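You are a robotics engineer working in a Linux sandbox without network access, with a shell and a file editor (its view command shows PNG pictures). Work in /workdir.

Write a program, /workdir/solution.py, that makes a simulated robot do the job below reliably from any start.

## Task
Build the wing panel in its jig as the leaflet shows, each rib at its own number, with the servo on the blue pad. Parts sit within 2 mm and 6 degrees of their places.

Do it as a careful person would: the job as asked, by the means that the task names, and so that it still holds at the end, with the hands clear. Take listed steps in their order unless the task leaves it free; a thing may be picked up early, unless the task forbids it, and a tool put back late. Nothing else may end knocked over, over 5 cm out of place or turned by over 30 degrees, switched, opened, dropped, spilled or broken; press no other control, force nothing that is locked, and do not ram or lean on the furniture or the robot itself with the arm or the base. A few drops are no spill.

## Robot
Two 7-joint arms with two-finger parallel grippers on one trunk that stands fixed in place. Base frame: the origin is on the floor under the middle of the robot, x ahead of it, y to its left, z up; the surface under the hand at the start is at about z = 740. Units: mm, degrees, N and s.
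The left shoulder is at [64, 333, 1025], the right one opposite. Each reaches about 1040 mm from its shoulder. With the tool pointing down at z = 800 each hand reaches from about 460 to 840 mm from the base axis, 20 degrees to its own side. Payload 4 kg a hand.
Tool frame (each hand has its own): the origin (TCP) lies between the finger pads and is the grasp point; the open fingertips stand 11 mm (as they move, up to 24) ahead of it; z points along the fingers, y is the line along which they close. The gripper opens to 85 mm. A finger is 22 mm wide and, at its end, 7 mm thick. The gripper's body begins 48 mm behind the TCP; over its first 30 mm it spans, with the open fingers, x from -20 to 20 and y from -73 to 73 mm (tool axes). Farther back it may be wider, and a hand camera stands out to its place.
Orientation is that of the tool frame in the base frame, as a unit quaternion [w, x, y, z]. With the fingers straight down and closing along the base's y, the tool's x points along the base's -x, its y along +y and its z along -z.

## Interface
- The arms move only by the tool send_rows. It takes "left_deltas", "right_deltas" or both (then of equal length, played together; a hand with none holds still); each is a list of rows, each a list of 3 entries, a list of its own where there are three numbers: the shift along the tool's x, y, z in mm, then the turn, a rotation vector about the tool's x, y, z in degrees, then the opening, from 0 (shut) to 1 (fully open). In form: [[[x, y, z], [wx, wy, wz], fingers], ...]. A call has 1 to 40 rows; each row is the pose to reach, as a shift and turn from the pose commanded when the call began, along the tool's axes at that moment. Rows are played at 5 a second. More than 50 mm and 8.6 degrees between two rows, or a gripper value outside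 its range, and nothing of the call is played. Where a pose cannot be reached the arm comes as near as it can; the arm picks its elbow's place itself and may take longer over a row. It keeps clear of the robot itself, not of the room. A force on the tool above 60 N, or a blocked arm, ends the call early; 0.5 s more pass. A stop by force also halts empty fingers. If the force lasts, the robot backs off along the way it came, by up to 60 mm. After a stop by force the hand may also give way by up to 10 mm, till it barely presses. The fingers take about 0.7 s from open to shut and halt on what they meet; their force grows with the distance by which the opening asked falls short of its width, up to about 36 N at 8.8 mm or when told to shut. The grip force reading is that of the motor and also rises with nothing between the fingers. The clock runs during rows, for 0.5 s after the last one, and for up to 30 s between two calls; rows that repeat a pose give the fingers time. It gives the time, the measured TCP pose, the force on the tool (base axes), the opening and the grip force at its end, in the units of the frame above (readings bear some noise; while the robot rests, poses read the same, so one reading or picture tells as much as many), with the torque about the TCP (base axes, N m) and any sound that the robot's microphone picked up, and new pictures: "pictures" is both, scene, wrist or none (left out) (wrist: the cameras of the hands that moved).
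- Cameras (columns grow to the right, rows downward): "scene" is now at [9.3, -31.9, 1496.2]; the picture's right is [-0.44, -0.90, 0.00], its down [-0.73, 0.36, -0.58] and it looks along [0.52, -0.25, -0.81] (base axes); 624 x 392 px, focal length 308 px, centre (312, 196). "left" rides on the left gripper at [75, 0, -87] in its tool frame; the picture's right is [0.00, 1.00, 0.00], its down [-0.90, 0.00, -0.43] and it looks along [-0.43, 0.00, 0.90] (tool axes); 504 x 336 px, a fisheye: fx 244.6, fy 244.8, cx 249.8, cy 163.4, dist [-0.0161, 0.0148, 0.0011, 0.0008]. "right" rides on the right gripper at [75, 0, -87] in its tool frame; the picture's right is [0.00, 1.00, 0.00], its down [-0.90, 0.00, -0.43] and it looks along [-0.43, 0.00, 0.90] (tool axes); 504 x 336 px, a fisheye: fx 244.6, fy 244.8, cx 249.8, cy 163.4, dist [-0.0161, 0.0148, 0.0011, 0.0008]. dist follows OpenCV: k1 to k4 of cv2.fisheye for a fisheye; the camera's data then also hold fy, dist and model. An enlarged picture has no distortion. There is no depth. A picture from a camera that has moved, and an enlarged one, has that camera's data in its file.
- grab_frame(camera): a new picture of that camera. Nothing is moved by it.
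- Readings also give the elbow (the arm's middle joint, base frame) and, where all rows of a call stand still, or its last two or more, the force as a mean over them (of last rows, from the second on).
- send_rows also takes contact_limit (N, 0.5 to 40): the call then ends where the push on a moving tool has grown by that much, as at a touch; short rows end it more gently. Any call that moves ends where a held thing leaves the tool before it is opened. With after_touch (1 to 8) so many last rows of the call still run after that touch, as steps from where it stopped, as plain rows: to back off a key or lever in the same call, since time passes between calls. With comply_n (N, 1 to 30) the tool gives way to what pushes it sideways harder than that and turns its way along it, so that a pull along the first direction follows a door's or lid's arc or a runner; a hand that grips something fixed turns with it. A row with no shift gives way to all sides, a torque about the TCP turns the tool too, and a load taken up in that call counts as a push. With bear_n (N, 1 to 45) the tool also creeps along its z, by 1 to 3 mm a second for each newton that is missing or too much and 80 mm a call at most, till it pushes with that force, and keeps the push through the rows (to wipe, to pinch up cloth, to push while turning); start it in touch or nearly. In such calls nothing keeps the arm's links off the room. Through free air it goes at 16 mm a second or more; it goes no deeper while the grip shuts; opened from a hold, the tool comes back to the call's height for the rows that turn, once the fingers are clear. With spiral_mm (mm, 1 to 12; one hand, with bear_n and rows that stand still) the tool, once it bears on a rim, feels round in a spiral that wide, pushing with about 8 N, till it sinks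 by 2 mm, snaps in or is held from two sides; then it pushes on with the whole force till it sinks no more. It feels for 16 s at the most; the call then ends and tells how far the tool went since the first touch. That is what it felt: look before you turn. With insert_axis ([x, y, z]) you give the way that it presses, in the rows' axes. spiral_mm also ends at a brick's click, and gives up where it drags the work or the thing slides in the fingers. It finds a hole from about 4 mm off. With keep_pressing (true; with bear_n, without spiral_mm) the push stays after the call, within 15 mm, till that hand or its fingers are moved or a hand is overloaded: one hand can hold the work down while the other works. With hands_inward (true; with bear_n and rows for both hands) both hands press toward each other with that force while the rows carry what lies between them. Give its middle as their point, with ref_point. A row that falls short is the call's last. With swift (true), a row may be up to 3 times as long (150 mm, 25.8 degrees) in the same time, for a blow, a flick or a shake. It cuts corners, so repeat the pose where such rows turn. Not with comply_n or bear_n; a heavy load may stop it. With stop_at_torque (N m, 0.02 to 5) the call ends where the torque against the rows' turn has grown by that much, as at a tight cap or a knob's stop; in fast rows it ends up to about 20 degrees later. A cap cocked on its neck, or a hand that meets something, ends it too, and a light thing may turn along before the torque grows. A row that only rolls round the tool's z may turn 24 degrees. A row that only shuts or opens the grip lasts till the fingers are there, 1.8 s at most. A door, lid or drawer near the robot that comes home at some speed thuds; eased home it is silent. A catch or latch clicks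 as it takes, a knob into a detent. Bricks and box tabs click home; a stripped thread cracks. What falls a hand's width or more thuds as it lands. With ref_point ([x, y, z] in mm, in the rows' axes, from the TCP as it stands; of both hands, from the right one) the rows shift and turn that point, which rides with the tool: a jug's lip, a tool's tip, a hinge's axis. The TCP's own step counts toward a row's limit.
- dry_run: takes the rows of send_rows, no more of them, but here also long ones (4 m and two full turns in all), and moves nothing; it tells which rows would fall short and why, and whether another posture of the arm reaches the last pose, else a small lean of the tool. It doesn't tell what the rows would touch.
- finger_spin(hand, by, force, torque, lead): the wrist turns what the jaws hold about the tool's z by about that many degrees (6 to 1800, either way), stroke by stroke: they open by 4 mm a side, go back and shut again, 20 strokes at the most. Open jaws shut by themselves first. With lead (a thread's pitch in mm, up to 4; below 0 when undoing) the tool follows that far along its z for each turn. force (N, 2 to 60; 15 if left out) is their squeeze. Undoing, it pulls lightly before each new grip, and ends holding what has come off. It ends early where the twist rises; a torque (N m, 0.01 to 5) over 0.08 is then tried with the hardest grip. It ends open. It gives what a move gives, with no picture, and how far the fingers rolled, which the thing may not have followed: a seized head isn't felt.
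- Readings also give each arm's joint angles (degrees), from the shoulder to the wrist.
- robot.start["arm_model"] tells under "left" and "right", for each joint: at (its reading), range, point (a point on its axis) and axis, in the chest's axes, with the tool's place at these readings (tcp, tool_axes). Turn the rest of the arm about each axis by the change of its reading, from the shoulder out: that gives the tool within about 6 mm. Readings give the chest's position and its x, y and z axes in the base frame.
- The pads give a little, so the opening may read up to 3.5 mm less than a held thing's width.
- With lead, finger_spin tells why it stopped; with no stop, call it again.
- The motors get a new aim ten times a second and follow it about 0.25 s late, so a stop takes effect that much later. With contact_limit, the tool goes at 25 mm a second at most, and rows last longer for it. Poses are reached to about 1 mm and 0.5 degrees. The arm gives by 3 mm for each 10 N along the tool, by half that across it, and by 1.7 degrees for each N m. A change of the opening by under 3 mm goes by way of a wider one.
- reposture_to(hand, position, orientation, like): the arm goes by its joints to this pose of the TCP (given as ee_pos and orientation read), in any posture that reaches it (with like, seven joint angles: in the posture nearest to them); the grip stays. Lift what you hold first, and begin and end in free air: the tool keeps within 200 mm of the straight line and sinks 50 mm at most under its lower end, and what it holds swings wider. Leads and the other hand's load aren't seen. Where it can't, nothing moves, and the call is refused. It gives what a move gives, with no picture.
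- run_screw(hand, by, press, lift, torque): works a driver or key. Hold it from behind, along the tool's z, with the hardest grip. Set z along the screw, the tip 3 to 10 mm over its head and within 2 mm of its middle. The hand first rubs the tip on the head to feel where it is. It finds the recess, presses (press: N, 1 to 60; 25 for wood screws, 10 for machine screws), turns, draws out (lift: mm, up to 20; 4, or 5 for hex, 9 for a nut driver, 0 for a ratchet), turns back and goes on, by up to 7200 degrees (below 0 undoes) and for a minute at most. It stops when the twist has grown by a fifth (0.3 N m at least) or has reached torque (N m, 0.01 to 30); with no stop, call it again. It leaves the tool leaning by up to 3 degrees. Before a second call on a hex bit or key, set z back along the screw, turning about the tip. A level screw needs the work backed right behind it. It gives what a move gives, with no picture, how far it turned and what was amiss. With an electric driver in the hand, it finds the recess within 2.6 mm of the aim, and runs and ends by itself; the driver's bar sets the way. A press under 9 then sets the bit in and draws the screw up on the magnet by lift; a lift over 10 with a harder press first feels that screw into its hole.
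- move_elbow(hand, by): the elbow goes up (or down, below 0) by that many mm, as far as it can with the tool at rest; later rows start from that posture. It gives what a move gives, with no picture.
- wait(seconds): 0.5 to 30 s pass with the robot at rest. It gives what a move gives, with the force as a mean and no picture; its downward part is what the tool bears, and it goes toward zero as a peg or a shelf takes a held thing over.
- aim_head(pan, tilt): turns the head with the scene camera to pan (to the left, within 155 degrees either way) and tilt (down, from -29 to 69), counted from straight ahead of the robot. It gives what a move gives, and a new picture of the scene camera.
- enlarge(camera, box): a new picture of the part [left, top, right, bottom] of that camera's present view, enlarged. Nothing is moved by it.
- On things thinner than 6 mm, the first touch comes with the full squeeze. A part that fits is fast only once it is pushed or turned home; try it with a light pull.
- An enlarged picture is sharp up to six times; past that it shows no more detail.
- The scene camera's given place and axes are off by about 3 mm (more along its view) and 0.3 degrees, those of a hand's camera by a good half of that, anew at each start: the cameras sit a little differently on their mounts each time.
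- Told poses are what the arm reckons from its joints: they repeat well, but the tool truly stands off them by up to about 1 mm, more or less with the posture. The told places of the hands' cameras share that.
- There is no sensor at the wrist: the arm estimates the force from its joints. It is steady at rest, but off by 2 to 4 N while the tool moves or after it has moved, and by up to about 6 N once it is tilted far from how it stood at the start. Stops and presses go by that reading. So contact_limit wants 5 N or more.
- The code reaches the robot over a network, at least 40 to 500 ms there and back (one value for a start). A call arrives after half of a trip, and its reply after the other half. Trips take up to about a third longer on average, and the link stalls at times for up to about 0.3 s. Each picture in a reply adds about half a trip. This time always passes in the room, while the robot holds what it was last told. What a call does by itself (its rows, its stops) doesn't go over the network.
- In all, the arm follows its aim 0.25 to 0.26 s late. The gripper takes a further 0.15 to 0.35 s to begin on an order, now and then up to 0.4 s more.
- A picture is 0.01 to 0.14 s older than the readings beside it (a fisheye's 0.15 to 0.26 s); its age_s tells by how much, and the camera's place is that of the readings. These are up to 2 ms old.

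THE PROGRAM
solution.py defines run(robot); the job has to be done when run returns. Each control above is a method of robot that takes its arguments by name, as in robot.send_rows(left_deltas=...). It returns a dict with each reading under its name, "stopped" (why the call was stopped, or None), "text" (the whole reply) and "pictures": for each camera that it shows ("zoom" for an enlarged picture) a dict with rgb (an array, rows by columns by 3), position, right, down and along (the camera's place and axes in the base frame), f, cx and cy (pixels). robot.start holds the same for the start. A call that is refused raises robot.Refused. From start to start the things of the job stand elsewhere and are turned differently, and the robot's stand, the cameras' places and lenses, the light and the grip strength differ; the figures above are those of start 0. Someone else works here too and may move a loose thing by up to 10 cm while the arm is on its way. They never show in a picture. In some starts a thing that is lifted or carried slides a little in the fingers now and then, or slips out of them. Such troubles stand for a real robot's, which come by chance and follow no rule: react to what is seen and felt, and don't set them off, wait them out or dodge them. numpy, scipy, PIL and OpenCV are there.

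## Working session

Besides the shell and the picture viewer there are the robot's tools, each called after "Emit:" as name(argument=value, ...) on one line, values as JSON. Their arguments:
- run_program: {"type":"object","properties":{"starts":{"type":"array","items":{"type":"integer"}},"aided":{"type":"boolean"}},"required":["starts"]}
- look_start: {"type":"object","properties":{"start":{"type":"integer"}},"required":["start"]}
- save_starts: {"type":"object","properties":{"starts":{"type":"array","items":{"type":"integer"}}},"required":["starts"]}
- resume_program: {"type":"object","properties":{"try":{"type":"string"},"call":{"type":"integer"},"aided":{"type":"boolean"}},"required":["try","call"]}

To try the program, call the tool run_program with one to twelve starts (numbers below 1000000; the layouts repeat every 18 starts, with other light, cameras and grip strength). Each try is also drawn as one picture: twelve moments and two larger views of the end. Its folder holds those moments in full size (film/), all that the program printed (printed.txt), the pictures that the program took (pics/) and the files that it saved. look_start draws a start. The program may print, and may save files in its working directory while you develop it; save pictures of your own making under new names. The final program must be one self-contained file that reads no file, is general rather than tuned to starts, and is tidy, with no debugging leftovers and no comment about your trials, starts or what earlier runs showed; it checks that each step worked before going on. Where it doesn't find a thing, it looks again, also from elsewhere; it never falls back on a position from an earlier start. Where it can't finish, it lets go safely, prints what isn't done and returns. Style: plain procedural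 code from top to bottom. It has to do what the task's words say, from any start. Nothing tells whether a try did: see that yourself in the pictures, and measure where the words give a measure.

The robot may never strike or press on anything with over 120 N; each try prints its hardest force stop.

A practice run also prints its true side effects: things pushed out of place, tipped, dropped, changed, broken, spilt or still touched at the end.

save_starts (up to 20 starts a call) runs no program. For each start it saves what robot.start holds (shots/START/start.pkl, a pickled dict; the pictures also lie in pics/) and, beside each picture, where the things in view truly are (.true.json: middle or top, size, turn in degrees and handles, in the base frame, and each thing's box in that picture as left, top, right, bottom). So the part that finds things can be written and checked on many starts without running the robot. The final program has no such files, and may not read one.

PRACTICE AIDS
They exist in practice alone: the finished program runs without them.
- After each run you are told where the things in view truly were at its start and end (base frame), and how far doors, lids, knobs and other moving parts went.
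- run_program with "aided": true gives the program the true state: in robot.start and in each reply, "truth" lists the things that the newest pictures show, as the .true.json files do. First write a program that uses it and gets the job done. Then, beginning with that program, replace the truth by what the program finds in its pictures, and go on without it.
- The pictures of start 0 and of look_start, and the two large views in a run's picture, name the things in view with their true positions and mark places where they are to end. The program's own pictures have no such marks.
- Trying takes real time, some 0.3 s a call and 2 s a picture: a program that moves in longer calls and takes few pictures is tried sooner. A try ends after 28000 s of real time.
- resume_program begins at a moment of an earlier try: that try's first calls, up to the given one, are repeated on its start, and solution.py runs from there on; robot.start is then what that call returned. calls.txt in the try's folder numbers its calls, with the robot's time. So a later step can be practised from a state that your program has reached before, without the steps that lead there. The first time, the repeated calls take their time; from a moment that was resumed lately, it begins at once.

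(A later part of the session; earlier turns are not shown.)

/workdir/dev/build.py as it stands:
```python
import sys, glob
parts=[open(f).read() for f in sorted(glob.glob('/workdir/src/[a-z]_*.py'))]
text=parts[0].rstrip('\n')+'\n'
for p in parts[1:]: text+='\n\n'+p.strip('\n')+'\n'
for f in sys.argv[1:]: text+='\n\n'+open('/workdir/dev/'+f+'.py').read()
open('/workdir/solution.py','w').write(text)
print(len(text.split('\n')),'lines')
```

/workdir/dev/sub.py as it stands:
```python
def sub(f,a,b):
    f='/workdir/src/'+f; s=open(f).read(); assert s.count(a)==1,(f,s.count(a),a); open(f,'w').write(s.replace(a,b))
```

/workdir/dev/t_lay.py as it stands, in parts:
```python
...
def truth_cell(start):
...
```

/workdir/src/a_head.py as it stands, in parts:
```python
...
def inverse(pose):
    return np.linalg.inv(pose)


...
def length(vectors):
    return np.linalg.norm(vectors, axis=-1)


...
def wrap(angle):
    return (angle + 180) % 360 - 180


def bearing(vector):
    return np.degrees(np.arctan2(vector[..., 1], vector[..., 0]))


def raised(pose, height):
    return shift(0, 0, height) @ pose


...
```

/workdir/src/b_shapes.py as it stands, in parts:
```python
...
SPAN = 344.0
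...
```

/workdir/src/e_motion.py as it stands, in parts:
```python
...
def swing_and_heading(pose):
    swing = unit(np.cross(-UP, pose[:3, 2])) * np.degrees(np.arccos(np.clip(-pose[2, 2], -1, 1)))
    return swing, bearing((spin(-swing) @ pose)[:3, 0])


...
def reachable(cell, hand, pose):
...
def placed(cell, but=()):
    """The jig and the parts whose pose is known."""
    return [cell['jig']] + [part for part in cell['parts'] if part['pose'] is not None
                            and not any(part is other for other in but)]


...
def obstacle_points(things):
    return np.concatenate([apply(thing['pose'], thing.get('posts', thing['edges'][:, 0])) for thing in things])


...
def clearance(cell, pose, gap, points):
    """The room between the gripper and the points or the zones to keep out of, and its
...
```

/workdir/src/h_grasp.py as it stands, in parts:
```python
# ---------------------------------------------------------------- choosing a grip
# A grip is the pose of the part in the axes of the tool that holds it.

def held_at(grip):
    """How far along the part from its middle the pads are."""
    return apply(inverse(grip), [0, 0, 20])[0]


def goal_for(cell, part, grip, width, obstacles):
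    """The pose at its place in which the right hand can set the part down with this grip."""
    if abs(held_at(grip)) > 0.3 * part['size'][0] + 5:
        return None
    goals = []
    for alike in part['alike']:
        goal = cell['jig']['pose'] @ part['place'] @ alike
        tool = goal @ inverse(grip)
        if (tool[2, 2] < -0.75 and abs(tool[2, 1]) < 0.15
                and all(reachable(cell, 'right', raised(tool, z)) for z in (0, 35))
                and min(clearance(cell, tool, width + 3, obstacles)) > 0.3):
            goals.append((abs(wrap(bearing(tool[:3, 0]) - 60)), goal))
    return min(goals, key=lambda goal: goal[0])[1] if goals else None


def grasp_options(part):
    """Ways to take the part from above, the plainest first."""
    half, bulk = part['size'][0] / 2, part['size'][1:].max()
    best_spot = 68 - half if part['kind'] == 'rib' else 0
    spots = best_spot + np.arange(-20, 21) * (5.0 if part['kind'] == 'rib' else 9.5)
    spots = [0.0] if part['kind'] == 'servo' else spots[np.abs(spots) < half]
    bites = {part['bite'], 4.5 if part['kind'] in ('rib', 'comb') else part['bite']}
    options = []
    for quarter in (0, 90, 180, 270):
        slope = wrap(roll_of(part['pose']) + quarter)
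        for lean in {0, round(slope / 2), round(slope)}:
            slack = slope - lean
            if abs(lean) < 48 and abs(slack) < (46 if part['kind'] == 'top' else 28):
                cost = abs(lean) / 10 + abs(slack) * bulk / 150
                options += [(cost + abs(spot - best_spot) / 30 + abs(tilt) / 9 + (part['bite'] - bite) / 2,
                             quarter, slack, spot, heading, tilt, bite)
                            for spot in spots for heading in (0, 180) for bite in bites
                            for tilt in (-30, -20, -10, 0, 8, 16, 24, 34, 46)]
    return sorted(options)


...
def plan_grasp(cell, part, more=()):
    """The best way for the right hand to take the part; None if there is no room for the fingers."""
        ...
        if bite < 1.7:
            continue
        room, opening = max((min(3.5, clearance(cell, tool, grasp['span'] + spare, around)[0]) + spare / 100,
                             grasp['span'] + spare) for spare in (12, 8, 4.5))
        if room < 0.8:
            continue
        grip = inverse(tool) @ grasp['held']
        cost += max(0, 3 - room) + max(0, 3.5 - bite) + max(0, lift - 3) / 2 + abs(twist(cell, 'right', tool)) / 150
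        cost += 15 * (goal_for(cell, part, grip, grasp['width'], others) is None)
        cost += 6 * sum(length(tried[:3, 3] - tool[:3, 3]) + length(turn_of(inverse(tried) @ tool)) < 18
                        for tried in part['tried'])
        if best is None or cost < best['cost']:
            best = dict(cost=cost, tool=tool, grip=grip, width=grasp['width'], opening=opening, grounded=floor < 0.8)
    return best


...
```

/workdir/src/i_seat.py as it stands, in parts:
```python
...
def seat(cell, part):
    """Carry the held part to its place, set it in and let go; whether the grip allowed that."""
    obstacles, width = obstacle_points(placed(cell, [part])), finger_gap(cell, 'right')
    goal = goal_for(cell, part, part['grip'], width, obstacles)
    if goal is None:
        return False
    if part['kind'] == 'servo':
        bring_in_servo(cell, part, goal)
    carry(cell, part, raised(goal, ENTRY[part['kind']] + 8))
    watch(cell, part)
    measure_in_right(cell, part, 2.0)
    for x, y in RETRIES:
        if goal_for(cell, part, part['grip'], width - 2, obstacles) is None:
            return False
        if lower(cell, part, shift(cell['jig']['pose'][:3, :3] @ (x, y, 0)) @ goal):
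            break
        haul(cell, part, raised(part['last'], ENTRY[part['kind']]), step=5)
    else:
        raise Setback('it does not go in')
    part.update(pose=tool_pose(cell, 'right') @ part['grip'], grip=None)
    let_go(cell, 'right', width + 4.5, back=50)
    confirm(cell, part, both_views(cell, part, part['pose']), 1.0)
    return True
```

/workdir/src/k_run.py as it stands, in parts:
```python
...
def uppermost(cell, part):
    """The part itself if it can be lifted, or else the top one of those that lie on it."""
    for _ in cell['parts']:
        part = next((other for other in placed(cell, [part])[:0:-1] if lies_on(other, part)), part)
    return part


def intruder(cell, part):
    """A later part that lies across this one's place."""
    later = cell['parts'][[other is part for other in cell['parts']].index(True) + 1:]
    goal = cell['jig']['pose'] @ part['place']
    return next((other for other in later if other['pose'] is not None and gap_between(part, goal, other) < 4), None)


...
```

```bash
cd /workdir && (python3 dev/t_lay.py 0 1 3 4 5 6 7 8 11 12 14 > /tmp/lay_before.txt 2>&1); python3 - <<'E'
import sys; sys.path.insert(0,'dev')
from sub import sub
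s=open('/workdir/src/h_grasp.py').read()
a=s[s.index('def goal_for('):s.index('def grasp_options')]
sub('h_grasp.py',a,'''def seat_cost(cell, part, goal, grip, width, obstacles):
    """How awkward it is for the right hand to set the part down at the goal with this grip."""
    tool = goal @ inverse(grip)
    if (abs(held_at(grip)) > 0.3 * part['size'][0] + 5 or tool[2, 2] > -0.75 or abs(tool[2, 1]) > 0.15
            or not all(reachable(cell, 'right', raised(tool, z)) for z in (0, 35))):
        return UNFIT
    room = min(clearance(cell, tool, width + 3, obstacles))
    return abs(wrap(bearing(tool[:3, 0]) - 60)) / 150 + max(0, 2 - room) if room > 0.3 else UNFIT


def goal_for(cell, part, grip, width, obstacles):
    """The cost and the pose of the best way to set the part in its place with this grip."""
    goals = [cell['jig']['pose'] @ part['place'] @ alike for alike in part['alike']]
    return min(((seat_cost(cell, part, goal, grip, width, obstacles), goal) for goal in goals), key=lambda way: way[0])


''')
sub('h_grasp.py',"# A grip is the pose of the part in the axes of the tool that holds it.\n","# A grip is the pose of the part in the axes of the tool that holds it.\n\nUNFIT = 15.0\n\n")
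sub('h_grasp.py',"cost += 15 * (goal_for(cell, part, grip, grasp['width'], others) is None)","cost += goal_for(cell, part, grip, grasp['width'], others)[0]")
sub('i_seat.py',"""    goal = goal_for(cell, part, part['grip'], width, obstacles)
    if goal is None:""","""    cost, goal = goal_for(cell, part, part['grip'], width, obstacles)
    if cost == UNFIT:""")
sub('i_seat.py',"if goal_for(cell, part, part['grip'], width - 2, obstacles) is None:","if seat_cost(cell, part, goal, part['grip'], width - 2, obstacles) == UNFIT:")
E
cat > dev/t_plan.py <<'E'
import sys; args=sys.argv[1:]; __name__='x'
exec(open('/workdir/dev/t_lay.py').read())
for start in map(int,args):
    cell,out=truth_cell(start); line=[]
    for p in cell['parts']:
        first=uppermost(cell,intruder(cell,p) or p); t0=time.time()
        g=plan_grasp(cell,first)
        if g is None: line.append(p['name']+' NONE')
        else:
            c,goal=goal_for(cell,first,g['grip'],g['width'],obstacle_points(placed(cell,[first])))
            tool=inverse(cell['jig']['pose'])@goal@inverse(g['grip'])
            line.append('%s:%.1f/%.1f h%.0f s%.0f y%.0f H%.0f %.0fs'%(first['name'][:5],g['cost'],c,swing_and_heading(g['tool'])[1],length(swing_and_heading(g['tool'])[0]),tool[1,3] if first['size'][0]==SPAN else held_at(g['grip']),swing_and_heading(tool)[1],time.time()-t0))
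        p['pose']=cell['jig']['pose']@p['place']
    print(start,' | '.join(line))
E
python3 dev/t_plan.py 0 4 5 6 12 14; grep -c . /tmp/lay_before.txt; grep -h "grasp " runs/016_start50/log.txt | cut -c8-120
```

```text
0 dark :0.7/0.2 h0 s0 y-10 H90 0s | red c:0.7/0.2 h0 s0 y-10 H90 0s | leadi:0.3/0.2 h0 s0 y0 H90 0s | trail:0.3/0.1 h0 s0 y0 H81 0s | rib 1:0.6/0.4 h0 s0 y-17 H0 0s | rib 2:0.7/0.4 h0 s0 y-14 H0 0s | rib 3:0.6/0.4 h0 s0 y-11 H0 0s | rib 4:0.6/0.4 h0 s0 y-8 H0 0s | rib 5:0.7/0.4 h0 s0 y-5 H0 0s | rib 6:0.7/0.4 h0 s0 y-2 H0 0s | rib 7:0.7/0.4 h0 s0 y1 H0 0s | rib 8:0.7/0.4 h0 s0 y4 H0 0s | rib 9:0.7/0.4 h0 s0 y7 H0 0s | servo:0.9/0.7 h0 s0 y0 H90 0s | carbo:1.0/0.2 h0 s0 y19 H90 0s | front:1.1/0.2 h0 s0 y19 H90 0s | rear :1.1/0.2 h0 s0 y-19 H90 0s
4 dark :0.7/0.2 h0 s0 y-10 H90 0s | red c:0.7/0.2 h0 s0 y-10 H90 0s | leadi:0.4/0.2 h0 s0 y0 H90 0s | trail:0.4/0.1 h0 s0 y0 H81 0s | rib 1:0.6/0.4 h0 s0 y-17 H0 0s | rib 2:0.7/0.4 h0 s0 y-14 H0 0s | rib 3:0.6/0.4 h0 s0 y-11 H0 0s | rib 4:0.7/0.4 h0 s0 y-8 H0 0s | rib 5:0.8/0.4 h0 s0 y-5 H0 0s | rib 6:0.7/0.4 h0 s0 y-2 H0 0s | rib 7:0.8/0.4 h0 s0 y1 H0 0s | rib 8:0.7/0.4 h0 s0 y4 H0 0s | rib 9:0.7/0.4 h0 s0 y7 H0 0s | servo:0.9/0.7 h0 s0 y0 H90 0s | carbo:2.7/0.2 h-16 s2 y19 H90 0s | front:1.1/0.2 h0 s0 y19 H90 0s | rear :1.0/0.2 h-20 s2 y-19 H90 0s
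5 dark :0.7/0.2 h0 s0 y-10 H90 0s | red c:0.7/0.2 h0 s0 y-10 H90 0s | leadi:0.4/0.2 h0 s0 y0 H90 0s | trail:0.4/0.1 h0 s0 y0 H81 0s | rib 1:0.6/0.4 h0 s0 y-17 H0 0s | rib 2:0.6/0.4 h0 s0 y-14 H0 0s | rib 3:0.5/0.4 h0 s0 y-11 H0 0s | rib 4:0.6/0.4 h0 s0 y-8 H0 0s | rib 5:0.6/0.4 h0 s0 y-5 H0 0s | rib 6:0.6/0.4 h0 s0 y-2 H0 0s | rib 7:0.7/0.4 h0 s0 y1 H0 0s | rib 8:0.6/0.4 h0 s0 y4 H0 0s | rib 9:0.6/0.4 h0 s0 y7 H0 0s | servo:0.8/0.7 h0 s0 y0 H90 0s | carbo:1.1/0.2 h0 s0 y19 H90 0s | front:1.1/0.2 h0 s0 y-19 H90 0s | rear :4.5/0.2 h-7 s8 y-98 H90 0s
6 dark :0.7/0.2 h0 s0 y-10 H90 0s | red c:0.7/0.2 h0 s0 y-10 H90 0s | leadi:0.3/0.2 h0 s0 y0 H90 0s | trail:0.3/0.1 h0 s0 y0 H81 0s | rib 1:1.5/0.4 h-0 s8 y-18 H-0 0s | rib 2:2.4/0.4 h-0 s16 y-15 H-0 0s | rib 3:1.5/0.4 h-0 s8 y-12 H-0 0s | rib 4:2.4/0.4 h-0 s16 y-9 H-0 0s | rib 5:0.7/0.4 h0 s0 y-5 H0 0s | rib 6:0.6/0.4 h0 s0 y-2 H0 0s | rib 7:0.7/0.4 h0 s0 y1 H0 0s | rib 8:0.6/0.4 h0 s0 y4 H0 0s | rib 9:0.7/0.4 h0 s0 y7 H0 0s | servo:0.9/0.7 h0 s0 y0 H90 0s | carbo:1.0/0.2 h0 s0 y19 H90 0s | front:1.0/0.2 h0 s0 y19 H90 0s | rear :1.8/0.2 h-23 s6 y-22 H90 0s
12 dark :0.8/0.2 h0 s0 y-10 H90 0s | red c:0.8/0.2 h-11 s0 y-10 H90 0s | leadi:0.4/0.2 h0 s0 y0 H90 0s | trail:0.4/0.1 h0 s0 y0 H81 0s | rib 1:0.6/0.4 h0 s0 y-17 H0 0s | rib 2:0.7/0.4 h0 s0 y-14 H0 0s | rib 3:0.6/0.4 h0 s0 y-11 H0 0s | rib 4:0.7/0.4 h0 s0 y-8 H0 0s | rib 5:0.8/0.4 h0 s0 y-5 H0 0s | rib 6:0.7/0.4 h0 s0 y-2 H0 0s | rib 7:0.8/0.4 h0 s0 y1 H0 0s | rib 8:0.7/0.4 h0 s0 y4 H0 0s | rib 9:0.7/0.4 h0 s0 y7 H0 0s | servo:0.9/0.7 h0 s0 y0 H90 0s | carbo:1.1/0.2 h0 s0 y19 H90 0s | front:1.1/0.2 h0 s0 y19 H90 0s | rear :1.2/0.2 h0 s0 y-19 H90 0s
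14 dark :0.8/0.2 h-6 s0 y-10 H90 0s | red c:0.7/0.2 h0 s0 y-10 H90 0s | leadi:0.3/0.2 h0 s0 y0 H90 0s | trail:0.3/0.1 h0 s0 y0 H81 0s | rib 1:0.7/0.4 h0 s0 y-17 H0 0s | rib 2:0.7/0.4 h0 s0 y-14 H0 0s | rib 3:0.7/0.4 h0 s0 y-11 H0 0s | rib 4:0.7/0.4 h0 s0 y-8 H0 0s | rib 5:0.8/0.4 h0 s0 y-5 H0 0s | rib 6:0.8/0.4 h0 s0 y-2 H0 0s | rib 7:0.8/0.4 h0 s0 y1 H0 0s | rib 8:0.7/0.4 h0 s0 y4 H0 0s | rib 9:0.8/0.4 h0 s0 y7 H0 0s | servo:1.0/0.7 h0 s0 y0 H90 0s | carbo:1.1/0.2 h0 s0 y19 H90 0s | front:1.1/0.2 h0 s0 y19 H90 0s | rear :1.1/0.2 h0 s0 y-19 H90 0s
47
  grasp dark comb ('cost 0.6 open 17.0 w 5.0', False, array([ 9.5, -0. , -4.6]), 'h-6 s0')
  grasp red comb ('cost 0.5 open 15.0 w 3.0', False, array([ 9.5, -0. , -5.6]), 'h0 s0')
  grasp leading edge ('cost 0.1 open 20.0 w 8.0', False, array([-0. , -0. , -6.7]), 'h0 s0')
  grasp trailing edge ('cost 0.2 open 30.0 w 18.0', False, array([-0. ,  0. , -5.6]), 'h0 s0')
  grasp rib 1 ('cost 0.3 open 15.0 w 3.0', False, array([-17.,   0.,  -1.]), 'h0 s0')
  grasp rib 2 ('cost 0.3 open 15.0 w 3.0', False, array([-14.,  -0.,  -1.]), 'h0 s0')
  grasp rib 3 ('cost 0.3 open 15.0 w 3.0', False, array([-11.,  -0.,  -1.]), 'h0 s0')
  grasp rib 4 ('cost 0.3 open 15.0 w 3.0', False, array([-8.,  0., -1.]), 'h0 s0')
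  grasp rib 5 ('cost 0.4 open 15.0 w 3.0', False, array([-5., -0., -1.]), 'h0 s0')
  grasp rib 6 ('cost 0.4 open 15.0 w 3.0', False, array([-2., -0., -1.]), 'h0 s0')
  grasp rib 7 ('cost 0.4 open 15.0 w 3.0', False, array([ 1.,  0., -1.]), 'h0 s0')
  grasp rib 8 ('cost 0.3 open 15.0 w 3.0', False, array([ 4., -0., -1.]), 'h0 s0')
  grasp rib 9 ('cost 0.4 open 15.0 w 3.0', False, array([ 7., -0., -1.]), 'h0 s0')
  grasp servo ('cost 1.3 open 28.2 w 16.2', False, array([ 0. ,  0. , -0.5]), 'h-22 s10')
  grasp carbon spar ('cost 0.9 open 17.0 w 5.0', False, array([19. , -0. , -3.6]), 'h0 s0')
  grasp front stringer ('cost 0.9 open 16.0 w 4.0', False, array([19. , -0. , -3.1]), 'h0 s0')
  grasp rear stringer ('cost 0.9 open 16.0 w 4.0', False, array([19. , -0. , -3.1]), 'h0 s0')
  grasp rear stringer ('cost 2.0 open 8.8 w 4.0', False, array([19. , -0. , -3.2]), 'h90 s0')
```

```bash
cd /workdir && rm -rf src_016 && cp -r src src_016 && python3 dev/build.py tail && python3 -c "import ast;ast.parse(open('/workdir/solution.py').read())" && df -h /workdir | tail -1 && du -sh runs
```

```text
1839 lines
/dev/vda        252G   11G   71G  14% /
9.2G	runs
```

Emit:
run_program(starts=[54,55,56,57,58,59,60,61,62,63,64,65])

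```text
start 54: the program ran to its end; ended at 1475 s after 811 calls; force stops 0; side effects: none; picture: runs/017_start54/film.png
truly, at the start (base frame, mm): leading edge strip middle [540.0, -512.0, 765.0], turned -180.0 degrees; dark comb spar middle [540.0, -543.0, 767.0], turned -180.0 degrees; red comb spar middle [540.0, -572.0, 765.0], turned -180.0 degrees; trailing edge strip middle [540.0, -608.0, 763.0], turned -180.0 degrees; carbon spar middle [540.0, -644.0, 763.0], turned -180.0 degrees; spruce stringer middle [540.0, -673.0, 763.0], turned -180.0 degrees; spruce stringer middle [540.0, -702.0, 763.0], turned -180.0 degrees; wing rib middle [622.0, 25.0, 767.0], turned -90.0 degrees; wing rib middle [622.0, 105.0, 767.0], turned -90.0 degrees; wing rib middle [622.0, -15.0, 767.0], turned -90.0 degrees; wing rib middle [622.0, 65.0, 767.0], turned -90.0 degrees; wing rib middle [438.0, 85.0, 767.0], turned -90.0 degrees; wing rib middle [438.0, 5.0, 767.0], turned -90.0 degrees; wing rib middle [438.0, 125.0, 767.0], turned -90.0 degrees; wing rib middle [438.0, -35.0, 767.0], turned -90.0 degrees; wing rib middle [438.0, 45.0, 767.0], turned -90.0 degrees
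truly, at the end (base frame, mm): leading edge strip middle [474.0, -280.0, 781.0], turned -90.0 degrees; dark comb spar middle [520.0, -280.0, 783.0], turned -90.0 degrees; red comb spar middle [573.0, -280.0, 781.0], turned -90.0 degrees; trailing edge strip middle [635.0, -280.0, 779.0], turned -99.0 degrees; carbon spar middle [520.0, -279.0, 795.0], turned -90.0 degrees; spruce stringer middle [497.0, -280.0, 793.0], turned -90.0 degrees; spruce stringer middle [544.0, -280.0, 795.0], turned -90.0 degrees; wing rib middle [564.0, -128.0, 787.0], turned -90.0 degrees; wing rib middle [561.0, -165.0, 787.0], turned -90.0 degrees; wing rib middle [557.0, -203.0, 787.0], turned -90.0 degrees; wing rib middle [554.0, -242.0, 787.0], turned -90.0 degrees; wing rib middle [551.0, -280.0, 787.0], turned -90.0 degrees; wing rib middle [548.0, -318.0, 787.0], turned -90.0 degrees; wing rib middle [545.0, -356.0, 787.0], turned -90.0 degrees; wing rib middle [542.0, -394.0, 787.0], turned -90.0 degrees; wing rib middle [539.0, -432.0, 787.0], turned -90.0 degrees
rear stringer: it slipped out of the fingers
rear stringer: the fingers missed it
rear stringer: the fingers missed it
rear stringer: the fingers missed it
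The wing panel is built.

start 55: the program ran to its end; ended at 1249 s after 756 calls; force stops 0; side effects: none; picture: runs/017_start55/film.png
truly, at the start (base frame, mm): leading edge strip middle [540.0, -562.0, 765.0], turned -180.0 degrees; dark comb spar middle [344.0, -496.0, 747.0], turned 89.0 degrees; red comb spar middle [540.0, -622.0, 765.0], turned -180.0 degrees; trailing edge strip middle [540.0, -658.0, 763.0], turned -180.0 degrees; carbon spar middle [503.0, -696.0, 751.0], turned 5.0 degrees; spruce stringer middle [650.0, -827.0, 742.0], turned 178.0 degrees; spruce stringer middle [540.0, -752.0, 763.0], turned -180.0 degrees; wing rib middle [622.0, -25.0, 767.0], turned -90.0 degrees; wing rib middle [622.0, 55.0, 767.0], turned -90.0 degrees; wing rib middle [622.0, -65.0, 767.0], turned -90.0 degrees; wing rib middle [622.0, 15.0, 767.0], turned -90.0 degrees; wing rib middle [438.0, 35.0, 767.0], turned -90.0 degrees; wing rib middle [438.0, -45.0, 767.0], turned -90.0 degrees; wing rib middle [438.0, 75.0, 767.0], turned -90.0 degrees; wing rib middle [438.0, -85.0, 767.0], turned -90.0 degrees; wing rib middle [438.0, -5.0, 767.0], turned -90.0 degrees
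truly, at the end (base frame, mm): leading edge strip middle [473.0, -330.0, 781.0], turned -90.0 degrees; dark comb spar middle [520.0, -330.0, 783.0], turned -90.0 degrees; red comb spar middle [572.0, -330.0, 781.0], turned -90.0 degrees; trailing edge strip middle [634.0, -330.0, 778.0], turned 81.0 degrees; carbon spar middle [520.0, -330.0, 795.0], turned 90.0 degrees; spruce stringer middle [497.0, -329.0, 793.0], turned 90.0 degrees; spruce stringer middle [544.0, -330.0, 795.0], turned -90.0 degrees; wing rib middle [563.0, -178.0, 787.0], turned -90.0 degrees; wing rib middle [560.0, -216.0, 787.0], turned -90.0 degrees; wing rib middle [557.0, -254.0, 787.0], turned -90.0 degrees; wing rib middle [554.0, -292.0, 787.0], turned -90.0 degrees; wing rib middle [551.0, -330.0, 787.0], turned -90.0 degrees; wing rib middle [548.0, -368.0, 787.0], turned -90.0 degrees; wing rib middle [545.0, -406.0, 787.0], turned -90.0 degrees; wing rib middle [542.0, -444.0, 787.0], turned -90.0 degrees; wing rib middle [539.0, -482.0, 787.0], turned -90.0 degrees
trailing edge: it slipped out of the fingers
The wing panel is built.

start 56: the program ran to its end; ended at 1029 s after 642 calls; force stops 0; side effects: none; picture: runs/017_start56/film.png
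truly, at the start (base frame, mm): leading edge strip middle [540.0, -562.0, 765.0], turned -180.0 degrees; dark comb spar middle [540.0, -593.0, 767.0], turned 180.0 degrees; red comb spar middle [540.0, -622.0, 765.0], turned 180.0 degrees; trailing edge strip middle [540.0, -658.0, 763.0], turned -180.0 degrees; carbon spar middle [540.0, -694.0, 763.0], turned 180.0 degrees; spruce stringer middle [568.0, -856.0, 742.0], turned 1.0 degrees; spruce stringer middle [540.0, -752.0, 763.0], turned 180.0 degrees; wing rib middle [622.0, -25.0, 767.0], turned -90.0 degrees; wing rib middle [622.0, 55.0, 767.0], turned -90.0 degrees; wing rib middle [622.0, -65.0, 767.0], turned -90.0 degrees; wing rib middle [622.0, 15.0, 767.0], turned -90.0 degrees; wing rib middle [438.0, 35.0, 767.0], turned -90.0 degrees; wing rib middle [438.0, -45.0, 767.0], turned -90.0 degrees; wing rib middle [438.0, 75.0, 767.0], turned -90.0 degrees; wing rib middle [438.0, -85.0, 767.0], turned -90.0 degrees; wing rib middle [438.0, -5.0, 767.0], turned -90.0 degrees
truly, at the end (base frame, mm): leading edge strip middle [474.0, -330.0, 781.0], turned -90.0 degrees; dark comb spar middle [520.0, -330.0, 783.0], turned -90.0 degrees; red comb spar middle [572.0, -330.0, 781.0], turned -90.0 degrees; trailing edge strip middle [634.0, -330.0, 779.0], turned -99.0 degrees; carbon spar middle [520.0, -329.0, 795.0], turned -90.0 degrees; spruce stringer middle [497.0, -330.0, 793.0], turned 90.0 degrees; spruce stringer middle [543.0, -330.0, 795.0], turned -90.0 degrees; wing rib middle [563.0, -178.0, 787.0], turned -90.0 degrees; wing rib middle [560.0, -216.0, 787.0], turned -90.0 degrees; wing rib middle [557.0, -254.0, 787.0], turned -90.0 degrees; wing rib middle [554.0, -292.0, 787.0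], turned -90.0 degrees; wing rib middle [551.0, -330.0, 787.0], turned -90.0 degrees; wing rib middle [548.0, -368.0, 787.0], turned -90.0 degrees; wing rib middle [545.0, -406.0, 787.0], turned -90.0 degrees; wing rib middle [542.0, -444.0, 787.0], turned -90.0 degrees; wing rib middle [539.0, -482.0, 787.0], turned -90.0 degrees
The wing panel is built.

start 57: the program ran to its end; ended at 1002 s after 616 calls; force stops 0; side effects: none; picture: runs/017_start57/film.png
truly, at the start (base frame, mm): leading edge strip middle [540.0, -612.0, 765.0], turned -180.0 degrees; dark comb spar middle [540.0, -643.0, 767.0], turned -180.0 degrees; red comb spar middle [540.0, -672.0, 765.0], turned -180.0 degrees; trailing edge strip middle [540.0, -708.0, 763.0], turned -180.0 degrees; carbon spar middle [540.0, -744.0, 763.0], turned -180.0 degrees; spruce stringer middle [540.0, -773.0, 763.0], turned -180.0 degrees; spruce stringer middle [540.0, -802.0, 763.0], turned -180.0 degrees; wing rib middle [622.0, -75.0, 767.0], turned -90.0 degrees; wing rib middle [622.0, 5.0, 767.0], turned -90.0 degrees; wing rib middle [622.0, -115.0, 767.0], turned -90.0 degrees; wing rib middle [622.0, -35.0, 767.0], turned -90.0 degrees; wing rib middle [438.0, -15.0, 767.0], turned -90.0 degrees; wing rib middle [438.0, -95.0, 767.0], turned -90.0 degrees; wing rib middle [438.0, 25.0, 767.0], turned -90.0 degrees; wing rib middle [438.0, -135.0, 767.0], turned -90.0 degrees; wing rib middle [438.0, -55.0, 767.0], turned -90.0 degrees
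truly, at the end (base frame, mm): leading edge strip middle [473.0, -380.0, 781.0], turned -90.0 degrees; dark comb spar middle [520.0, -379.0, 783.0], turned -90.0 degrees; red comb spar middle [572.0, -380.0, 781.0], turned -90.0 degrees; trailing edge strip middle [634.0, -379.0, 779.0], turned -99.0 degrees; carbon spar middle [520.0, -380.0, 795.0], turned -90.0 degrees; spruce stringer middle [497.0, -380.0, 793.0], turned -90.0 degrees; spruce stringer middle [544.0, -380.0, 795.0], turned -90.0 degrees; wing rib middle [563.0, -227.0, 787.0], turned -90.0 degrees; wing rib middle [560.0, -266.0, 787.0], turned -90.0 degrees; wing rib middle [557.0, -304.0, 787.0], turned -91.0 degrees; wing rib middle [554.0, -341.0, 787.0], turned -90.0 degrees; wing rib middle [551.0, -380.0, 787.0], turned -90.0 degrees; wing rib middle [548.0, -417.0, 787.0], turned -90.0 degrees; wing rib middle [545.0, -455.0, 787.0], turned -90.0 degrees; wing rib middle [542.0, -493.0, 787.0], turned -90.0 degrees; wing rib middle [539.0, -531.0, 787.0], turned -90.0 degrees
The wing panel is built.

start 58: the program ran to its end; ended at 1174 s after 702 calls; force stops 0; side effects: none; picture: runs/017_start58/film.png
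truly, at the start (base frame, mm): leading edge strip middle [490.0, -512.0, 765.0], turned -180.0 degrees; dark comb spar middle [490.0, -543.0, 767.0], turned 180.0 degrees; red comb spar middle [490.0, -572.0, 765.0], turned 180.0 degrees; trailing edge strip middle [490.0, -608.0, 763.0], turned -180.0 degrees; carbon spar middle [548.0, -733.0, 750.0], turned -16.0 degrees; spruce stringer middle [490.0, -673.0, 763.0], turned 180.0 degrees; spruce stringer middle [544.0, -748.0, 748.0], turned -20.0 degrees; wing rib middle [572.0, 25.0, 767.0], turned -90.0 degrees; wing rib middle [572.0, 105.0, 767.0], turned -90.0 degrees; wing rib middle [572.0, -15.0, 767.0], turned -90.0 degrees; wing rib middle [572.0, 65.0, 767.0], turned -90.0 degrees; wing rib middle [388.0, 85.0, 767.0], turned -90.0 degrees; wing rib middle [388.0, 5.0, 767.0], turned -90.0 degrees; wing rib middle [388.0, 125.0, 767.0], turned -90.0 degrees; wing rib middle [388.0, -35.0, 767.0], turned -90.0 degrees; wing rib middle [388.0, 45.0, 767.0], turned -90.0 degrees
truly, at the end (base frame, mm): leading edge strip middle [423.0, -280.0, 781.0], turned -90.0 degrees; dark comb spar middle [470.0, -280.0, 783.0], turned -90.0 degrees; red comb spar middle [522.0, -280.0, 781.0], turned -90.0 degrees; trailing edge strip middle [585.0, -280.0, 779.0], turned -99.0 degrees; carbon spar middle [470.0, -280.0, 795.0], turned 90.0 degrees; spruce stringer middle [447.0, -279.0, 793.0], turned -90.0 degrees; spruce stringer middle [494.0, -280.0, 795.0], turned 90.0 degrees; wing rib middle [514.0, -128.0, 787.0], turned -90.0 degrees; wing rib middle [511.0, -166.0, 787.0], turned -90.0 degrees; wing rib middle [508.0, -204.0, 787.0], turned -90.0 degrees; wing rib middle [504.0, -242.0, 787.0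], turned -90.0 degrees; wing rib middle [501.0, -280.0, 787.0], turned -90.0 degrees; wing rib middle [498.0, -318.0, 787.0], turned -90.0 degrees; wing rib middle [495.0, -356.0, 787.0], turned -90.0 degrees; wing rib middle [492.0, -394.0, 787.0], turned -90.0 degrees; wing rib middle [489.0, -432.0, 787.0], turned -90.0 degrees
The wing panel is built.

start 59: the program ran to its end; ended at 1099 s after 649 calls; force stops 0; side effects: none; picture: runs/017_start59/film.png
truly, at the start (base frame, mm): leading edge strip middle [590.0, -612.0, 765.0], turned -180.0 degrees; dark comb spar middle [590.0, -643.0, 767.0], turned 180.0 degrees; red comb spar middle [590.0, -672.0, 765.0], turned 180.0 degrees; trailing edge strip middle [590.0, -708.0, 763.0], turned -180.0 degrees; carbon spar middle [590.0, -744.0, 763.0], turned 180.0 degrees; spruce stringer middle [670.0, -885.0, 742.0], turned -7.0 degrees; spruce stringer middle [590.0, -802.0, 763.0], turned 180.0 degrees; wing rib middle [672.0, -75.0, 767.0], turned -90.0 degrees; wing rib middle [672.0, 5.0, 767.0], turned -90.0 degrees; wing rib middle [672.0, -115.0, 767.0], turned -90.0 degrees; wing rib middle [672.0, -35.0, 767.0], turned -90.0 degrees; wing rib middle [488.0, -15.0, 767.0], turned -90.0 degrees; wing rib middle [488.0, -95.0, 767.0], turned -90.0 degrees; wing rib middle [488.0, 25.0, 767.0], turned -90.0 degrees; wing rib middle [488.0, -135.0, 767.0], turned -90.0 degrees; wing rib middle [488.0, -55.0, 767.0], turned -90.0 degrees
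truly, at the end (base frame, mm): leading edge strip middle [524.0, -380.0, 781.0], turned -90.0 degrees; dark comb spar middle [570.0, -380.0, 783.0], turned -90.0 degrees; red comb spar middle [622.0, -380.0, 781.0], turned -90.0 degrees; trailing edge strip middle [684.0, -380.0, 779.0], turned -99.0 degrees; carbon spar middle [570.0, -379.0, 795.0], turned -90.0 degrees; spruce stringer middle [547.0, -380.0, 793.0], turned 90.0 degrees; spruce stringer middle [594.0, -380.0, 795.0], turned -90.0 degrees; wing rib middle [613.0, -227.0, 787.0], turned -90.0 degrees; wing rib middle [610.0, -265.0, 787.0], turned -90.0 degrees; wing rib middle [607.0, -303.0, 787.0], turned -90.0 degrees; wing rib middle [604.0, -341.0, 787.0], turned -90.0 degrees; wing rib middle [601.0, -379.0, 787.0], turned -90.0 degrees; wing rib middle [598.0, -417.0, 787.0], turned -90.0 degrees; wing rib middle [595.0, -455.0, 787.0], turned -90.0 degrees; wing rib middle [592.0, -493.0, 787.0], turned -90.0 degrees; wing rib middle [589.0, -531.0, 787.0], turned -90.0 degrees
The wing panel is built.

start 60: the program ran to its end; ended at 1301 s after 718 calls; force stops 0; side effects: none; picture: runs/017_start60/film.png
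truly, at the start (base frame, mm): leading edge strip middle [640.0, -512.0, 765.0], turned -180.0 degrees; dark comb spar middle [640.0, -543.0, 767.0], turned -180.0 degrees; red comb spar middle [640.0, -572.0, 765.0], turned -180.0 degrees; trailing edge strip middle [640.0, -608.0, 763.0], turned -180.0 degrees; carbon spar middle [640.0, -644.0, 763.0], turned -180.0 degrees; spruce stringer middle [640.0, -673.0, 763.0], turned -180.0 degrees; spruce stringer middle [669.0, -780.0, 747.0], turned 157.0 degrees; wing rib middle [722.0, 25.0, 767.0], turned -90.0 degrees; wing rib middle [722.0, 105.0, 767.0], turned -90.0 degrees; wing rib middle [722.0, -15.0, 767.0], turned -90.0 degrees; wing rib middle [722.0, 65.0, 767.0], turned -90.0 degrees; wing rib middle [538.0, 85.0, 767.0], turned -90.0 degrees; wing rib middle [538.0, 5.0, 767.0], turned -90.0 degrees; wing rib middle [538.0, 125.0, 767.0], turned -90.0 degrees; wing rib middle [538.0, -35.0, 767.0], turned -90.0 degrees; wing rib middle [538.0, 45.0, 767.0], turned -90.0 degrees
truly, at the end (base frame, mm): leading edge strip middle [574.0, -280.0, 781.0], turned -90.0 degrees; dark comb spar middle [620.0, -279.0, 783.0], turned -90.0 degrees; red comb spar middle [672.0, -279.0, 781.0], turned -90.0 degrees; trailing edge strip middle [735.0, -280.0, 779.0], turned -99.0 degrees; carbon spar middle [620.0, -279.0, 795.0], turned -90.0 degrees; spruce stringer middle [597.0, -280.0, 793.0], turned -90.0 degrees; spruce stringer middle [644.0, -279.0, 795.0], turned -90.0 degrees; wing rib middle [663.0, -127.0, 787.0], turned -90.0 degrees; wing rib middle [660.0, -165.0, 787.0], turned -90.0 degrees; wing rib middle [657.0, -203.0, 787.0], turned -90.0 degrees; wing rib middle [654.0, -241.0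, 787.0], turned -90.0 degrees; wing rib middle [651.0, -279.0, 787.0], turned -90.0 degrees; wing rib middle [648.0, -317.0, 787.0], turned -90.0 degrees; wing rib middle [645.0, -355.0, 787.0], turned -90.0 degrees; wing rib middle [642.0, -393.0, 787.0], turned -90.0 degrees; wing rib middle [639.0, -431.0, 787.0], turned -90.0 degrees
rib 6: it slipped out of the fingers
The wing panel is built.

start 61: the program ran to its end; ended at 1017 s after 658 calls; force stops 0; side effects: none; picture: runs/017_start61/film.png
truly, at the start (base frame, mm): leading edge strip middle [590.0, -562.0, 765.0], turned -180.0 degrees; dark comb spar middle [590.0, -593.0, 767.0], turned 180.0 degrees; red comb spar middle [590.0, -622.0, 765.0], turned 180.0 degrees; trailing edge strip middle [630.0, -830.0, 742.0], turned -12.0 degrees; carbon spar middle [590.0, -694.0, 763.0], turned 180.0 degrees; spruce stringer middle [590.0, -723.0, 763.0], turned 180.0 degrees; spruce stringer middle [590.0, -752.0, 763.0], turned 180.0 degrees; wing rib middle [672.0, -25.0, 767.0], turned -90.0 degrees; wing rib middle [672.0, 55.0, 767.0], turned -90.0 degrees; wing rib middle [672.0, -65.0, 767.0], turned -90.0 degrees; wing rib middle [672.0, 15.0, 767.0], turned -90.0 degrees; wing rib middle [488.0, 35.0, 767.0], turned -90.0 degrees; wing rib middle [488.0, -45.0, 767.0], turned -90.0 degrees; wing rib middle [488.0, 75.0, 767.0], turned -90.0 degrees; wing rib middle [488.0, -85.0, 767.0], turned -90.0 degrees; wing rib middle [488.0, -5.0, 767.0], turned -90.0 degrees
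truly, at the end (base frame, mm): leading edge strip middle [524.0, -330.0, 781.0], turned -90.0 degrees; dark comb spar middle [570.0, -330.0, 783.0], turned -90.0 degrees; red comb spar middle [623.0, -330.0, 781.0], turned -90.0 degrees; trailing edge strip middle [684.0, -330.0, 779.0], turned -99.0 degrees; carbon spar middle [570.0, -329.0, 795.0], turned -90.0 degrees; spruce stringer middle [548.0, -330.0, 793.0], turned -90.0 degrees; spruce stringer middle [595.0, -330.0, 795.0], turned -90.0 degrees; wing rib middle [614.0, -178.0, 787.0], turned -90.0 degrees; wing rib middle [611.0, -216.0, 787.0], turned -90.0 degrees; wing rib middle [608.0, -254.0, 787.0], turned -90.0 degrees; wing rib middle [605.0, -292.0, 787.0], turned -90.0 degrees; wing rib middle [602.0, -330.0, 787.0], turned -90.0 degrees; wing rib middle [599.0, -368.0, 787.0], turned -90.0 degrees; wing rib middle [596.0, -406.0, 787.0], turned -90.0 degrees; wing rib middle [593.0, -444.0, 787.0], turned -90.0 degrees; wing rib middle [590.0, -482.0, 787.0], turned -90.0 degrees
The wing panel is built.

start 62: the program ran to its end; ended at 1253 s after 709 calls; force stops 0; side effects: none; picture: runs/017_start62/film.png
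truly, at the start (base frame, mm): leading edge strip middle [640.0, -562.0, 765.0], turned -180.0 degrees; dark comb spar middle [640.0, -593.0, 767.0], turned 180.0 degrees; red comb spar middle [640.0, -622.0, 765.0], turned 180.0 degrees; trailing edge strip middle [640.0, -658.0, 763.0], turned -180.0 degrees; carbon spar middle [734.0, -755.0, 751.0], turned 159.0 degrees; spruce stringer middle [684.0, -774.0, 750.0], turned 167.0 degrees; spruce stringer middle [663.0, -778.0, 750.0], turned -13.0 degrees; wing rib middle [722.0, -25.0, 767.0], turned -90.0 degrees; wing rib middle [722.0, 55.0, 767.0], turned -90.0 degrees; wing rib middle [722.0, -65.0, 767.0], turned -90.0 degrees; wing rib middle [722.0, 15.0, 767.0], turned -90.0 degrees; wing rib middle [538.0, 35.0, 767.0], turned -90.0 degrees; wing rib middle [538.0, -45.0, 767.0], turned -90.0 degrees; wing rib middle [538.0, 75.0, 767.0], turned -90.0 degrees; wing rib middle [538.0, -85.0, 767.0], turned -90.0 degrees; wing rib middle [538.0, -5.0, 767.0], turned -90.0 degrees
truly, at the end (base frame, mm): leading edge strip middle [574.0, -330.0, 781.0], turned -90.0 degrees; dark comb spar middle [621.0, -330.0, 783.0], turned -90.0 degrees; red comb spar middle [673.0, -330.0, 781.0], turned -90.0 degrees; trailing edge strip middle [735.0, -330.0, 779.0], turned -99.0 degrees; carbon spar middle [621.0, -329.0, 795.0], turned -90.0 degrees; spruce stringer middle [598.0, -330.0, 793.0], turned -90.0 degrees; spruce stringer middle [645.0, -329.0, 795.0], turned 90.0 degrees; wing rib middle [664.0, -178.0, 787.0], turned -90.0 degrees; wing rib middle [661.0, -216.0, 787.0], turned -90.0 degrees; wing rib middle [658.0, -254.0, 787.0], turned -90.0 degrees; wing rib middle [655.0, -292.0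, 787.0], turned -90.0 degrees; wing rib middle [652.0, -330.0, 787.0], turned -90.0 degrees; wing rib middle [649.0, -368.0, 787.0], turned -90.0 degrees; wing rib middle [646.0, -406.0, 787.0], turned -90.0 degrees; wing rib middle [643.0, -444.0, 787.0], turned -90.0 degrees; wing rib middle [640.0, -482.0, 787.0], turned -90.0 degrees
The wing panel is built.

start 63: the program ran to its end; ended at 1007 s after 639 calls; force stops 0; side effects: none; picture: runs/017_start63/film.png
truly, at the start (base frame, mm): leading edge strip middle [540.0, -512.0, 765.0], turned -180.0 degrees; dark comb spar middle [540.0, -543.0, 767.0], turned 180.0 degrees; red comb spar middle [540.0, -572.0, 765.0], turned 180.0 degrees; trailing edge strip middle [540.0, -608.0, 763.0], turned -180.0 degrees; carbon spar middle [540.0, -644.0, 763.0], turned 180.0 degrees; spruce stringer middle [506.0, -707.0, 751.0], turned -12.0 degrees; spruce stringer middle [537.0, -810.0, 742.0], turned 162.0 degrees; wing rib middle [622.0, 25.0, 767.0], turned -90.0 degrees; wing rib middle [622.0, 105.0, 767.0], turned -90.0 degrees; wing rib middle [622.0, -15.0, 767.0], turned -90.0 degrees; wing rib middle [622.0, 65.0, 767.0], turned -90.0 degrees; wing rib middle [438.0, 85.0, 767.0], turned -90.0 degrees; wing rib middle [438.0, 5.0, 767.0], turned -90.0 degrees; wing rib middle [438.0, 125.0, 767.0], turned -90.0 degrees; wing rib middle [438.0, -35.0, 767.0], turned -90.0 degrees; wing rib middle [438.0, 45.0, 767.0], turned -90.0 degrees
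truly, at the end (base frame, mm): leading edge strip middle [473.0, -280.0, 781.0], turned -90.0 degrees; dark comb spar middle [520.0, -280.0, 783.0], turned -90.0 degrees; red comb spar middle [572.0, -280.0, 781.0], turned -90.0 degrees; trailing edge strip middle [635.0, -280.0, 779.0], turned -99.0 degrees; carbon spar middle [520.0, -279.0, 795.0], turned -90.0 degrees; spruce stringer middle [544.0, -280.0, 795.0], turned 90.0 degrees; spruce stringer middle [497.0, -280.0, 793.0], turned -90.0 degrees; wing rib middle [563.0, -128.0, 787.0], turned -90.0 degrees; wing rib middle [560.0, -166.0, 787.0], turned -90.0 degrees; wing rib middle [557.0, -204.0, 787.0], turned -90.0 degrees; wing rib middle [554.0, -242.0, 787.0], turned -90.0 degrees; wing rib middle [551.0, -280.0, 787.0], turned -90.0 degrees; wing rib middle [548.0, -318.0, 787.0], turned -90.0 degrees; wing rib middle [545.0, -356.0, 787.0], turned -90.0 degrees; wing rib middle [542.0, -394.0, 787.0], turned -90.0 degrees; wing rib middle [539.0, -432.0, 787.0], turned -90.0 degrees
The wing panel is built.

start 64: the program ran to its end; ended at 1015 s after 620 calls; force stops 0; side effects: none; picture: runs/017_start64/film.png
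truly, at the start (base frame, mm): leading edge strip middle [540.0, -512.0, 765.0], turned 180.0 degrees; dark comb spar middle [540.0, -543.0, 767.0], turned 180.0 degrees; red comb spar middle [540.0, -572.0, 765.0], turned 180.0 degrees; trailing edge strip middle [540.0, -608.0, 763.0], turned 180.0 degrees; carbon spar middle [540.0, -644.0, 763.0], turned 180.0 degrees; spruce stringer middle [540.0, -673.0, 763.0], turned 180.0 degrees; spruce stringer middle [578.0, -724.0, 750.0], turned 164.0 degrees; wing rib middle [622.0, 25.0, 767.0], turned -90.0 degrees; wing rib middle [622.0, 105.0, 767.0], turned -90.0 degrees; wing rib middle [622.0, -15.0, 767.0], turned -90.0 degrees; wing rib middle [622.0, 65.0, 767.0], turned -90.0 degrees; wing rib middle [438.0, 85.0, 767.0], turned -90.0 degrees; wing rib middle [438.0, 5.0, 767.0], turned -90.0 degrees; wing rib middle [438.0, 125.0, 767.0], turned -90.0 degrees; wing rib middle [438.0, -35.0, 767.0], turned -90.0 degrees; wing rib middle [438.0, 45.0, 767.0], turned -90.0 degrees
truly, at the end (base frame, mm): leading edge strip middle [473.0, -280.0, 781.0], turned -90.0 degrees; dark comb spar middle [520.0, -280.0, 783.0], turned -90.0 degrees; red comb spar middle [572.0, -280.0, 781.0], turned -90.0 degrees; trailing edge strip middle [634.0, -280.0, 779.0], turned -99.0 degrees; carbon spar middle [520.0, -279.0, 795.0], turned -90.0 degrees; spruce stringer middle [497.0, -279.0, 793.0], turned -90.0 degrees; spruce stringer middle [544.0, -280.0, 795.0], turned -90.0 degrees; wing rib middle [563.0, -128.0, 787.0], turned -91.0 degrees; wing rib middle [560.0, -166.0, 787.0], turned -91.0 degrees; wing rib middle [557.0, -204.0, 787.0], turned -91.0 degrees; wing rib middle [554.0, -242.0, 787.0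], turned -91.0 degrees; wing rib middle [551.0, -280.0, 787.0], turned -90.0 degrees; wing rib middle [548.0, -318.0, 787.0], turned -90.0 degrees; wing rib middle [545.0, -356.0, 787.0], turned -90.0 degrees; wing rib middle [542.0, -394.0, 787.0], turned -90.0 degrees; wing rib middle [539.0, -432.0, 787.0], turned -90.0 degrees
The wing panel is built.

start 65: the program ran to its end; ended at 1212 s after 721 calls; force stops 0; side effects: none; picture: runs/017_start65/film.png
truly, at the start (base frame, mm): leading edge strip middle [440.0, -512.0, 765.0], turned -180.0 degrees; dark comb spar middle [440.0, -543.0, 767.0], turned -180.0 degrees; red comb spar middle [440.0, -572.0, 765.0], turned -180.0 degrees; trailing edge strip middle [440.0, -608.0, 763.0], turned -180.0 degrees; carbon spar middle [440.0, -644.0, 763.0], turned -180.0 degrees; spruce stringer middle [443.0, -813.0, 742.0], turned 24.0 degrees; spruce stringer middle [483.0, -823.0, 742.0], turned -155.0 degrees; wing rib middle [522.0, 25.0, 767.0], turned -90.0 degrees; wing rib middle [522.0, 105.0, 767.0], turned -90.0 degrees; wing rib middle [522.0, -15.0, 767.0], turned -90.0 degrees; wing rib middle [522.0, 65.0, 767.0], turned -90.0 degrees; wing rib middle [338.0, 85.0, 767.0], turned -90.0 degrees; wing rib middle [338.0, 5.0, 767.0], turned -90.0 degrees; wing rib middle [338.0, 125.0, 767.0], turned -90.0 degrees; wing rib middle [338.0, -35.0, 767.0], turned -90.0 degrees; wing rib middle [338.0, 45.0, 767.0], turned -90.0 degrees
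truly, at the end (base frame, mm): leading edge strip middle [374.0, -279.0, 781.0], turned -90.0 degrees; dark comb spar middle [421.0, -279.0, 783.0], turned -90.0 degrees; red comb spar middle [473.0, -280.0, 781.0], turned -90.0 degrees; trailing edge strip middle [535.0, -279.0, 779.0], turned -99.0 degrees; carbon spar middle [421.0, -280.0, 795.0], turned -90.0 degrees; spruce stringer middle [445.0, -280.0, 795.0], turned -90.0 degrees; spruce stringer middle [398.0, -280.0, 793.0], turned -90.0 degrees; wing rib middle [464.0, -128.0, 787.0], turned -90.0 degrees; wing rib middle [461.0, -166.0, 787.0], turned -90.0 degrees; wing rib middle [458.0, -204.0, 787.0], turned -90.0 degrees; wing rib middle [455.0, -242.0, 787.0], turned -90.0 degrees; wing rib middle [452.0, -280.0, 787.0], turned -90.0 degrees; wing rib middle [449.0, -317.0, 787.0], turned -90.0 degrees; wing rib middle [446.0, -356.0, 787.0], turned -90.0 degrees; wing rib middle [443.0, -394.0, 787.0], turned -90.0 degrees; wing rib middle [440.0, -432.0, 787.0], turned -90.0 degrees
dark comb: it slipped out of the fingers
The wing panel is built.
```

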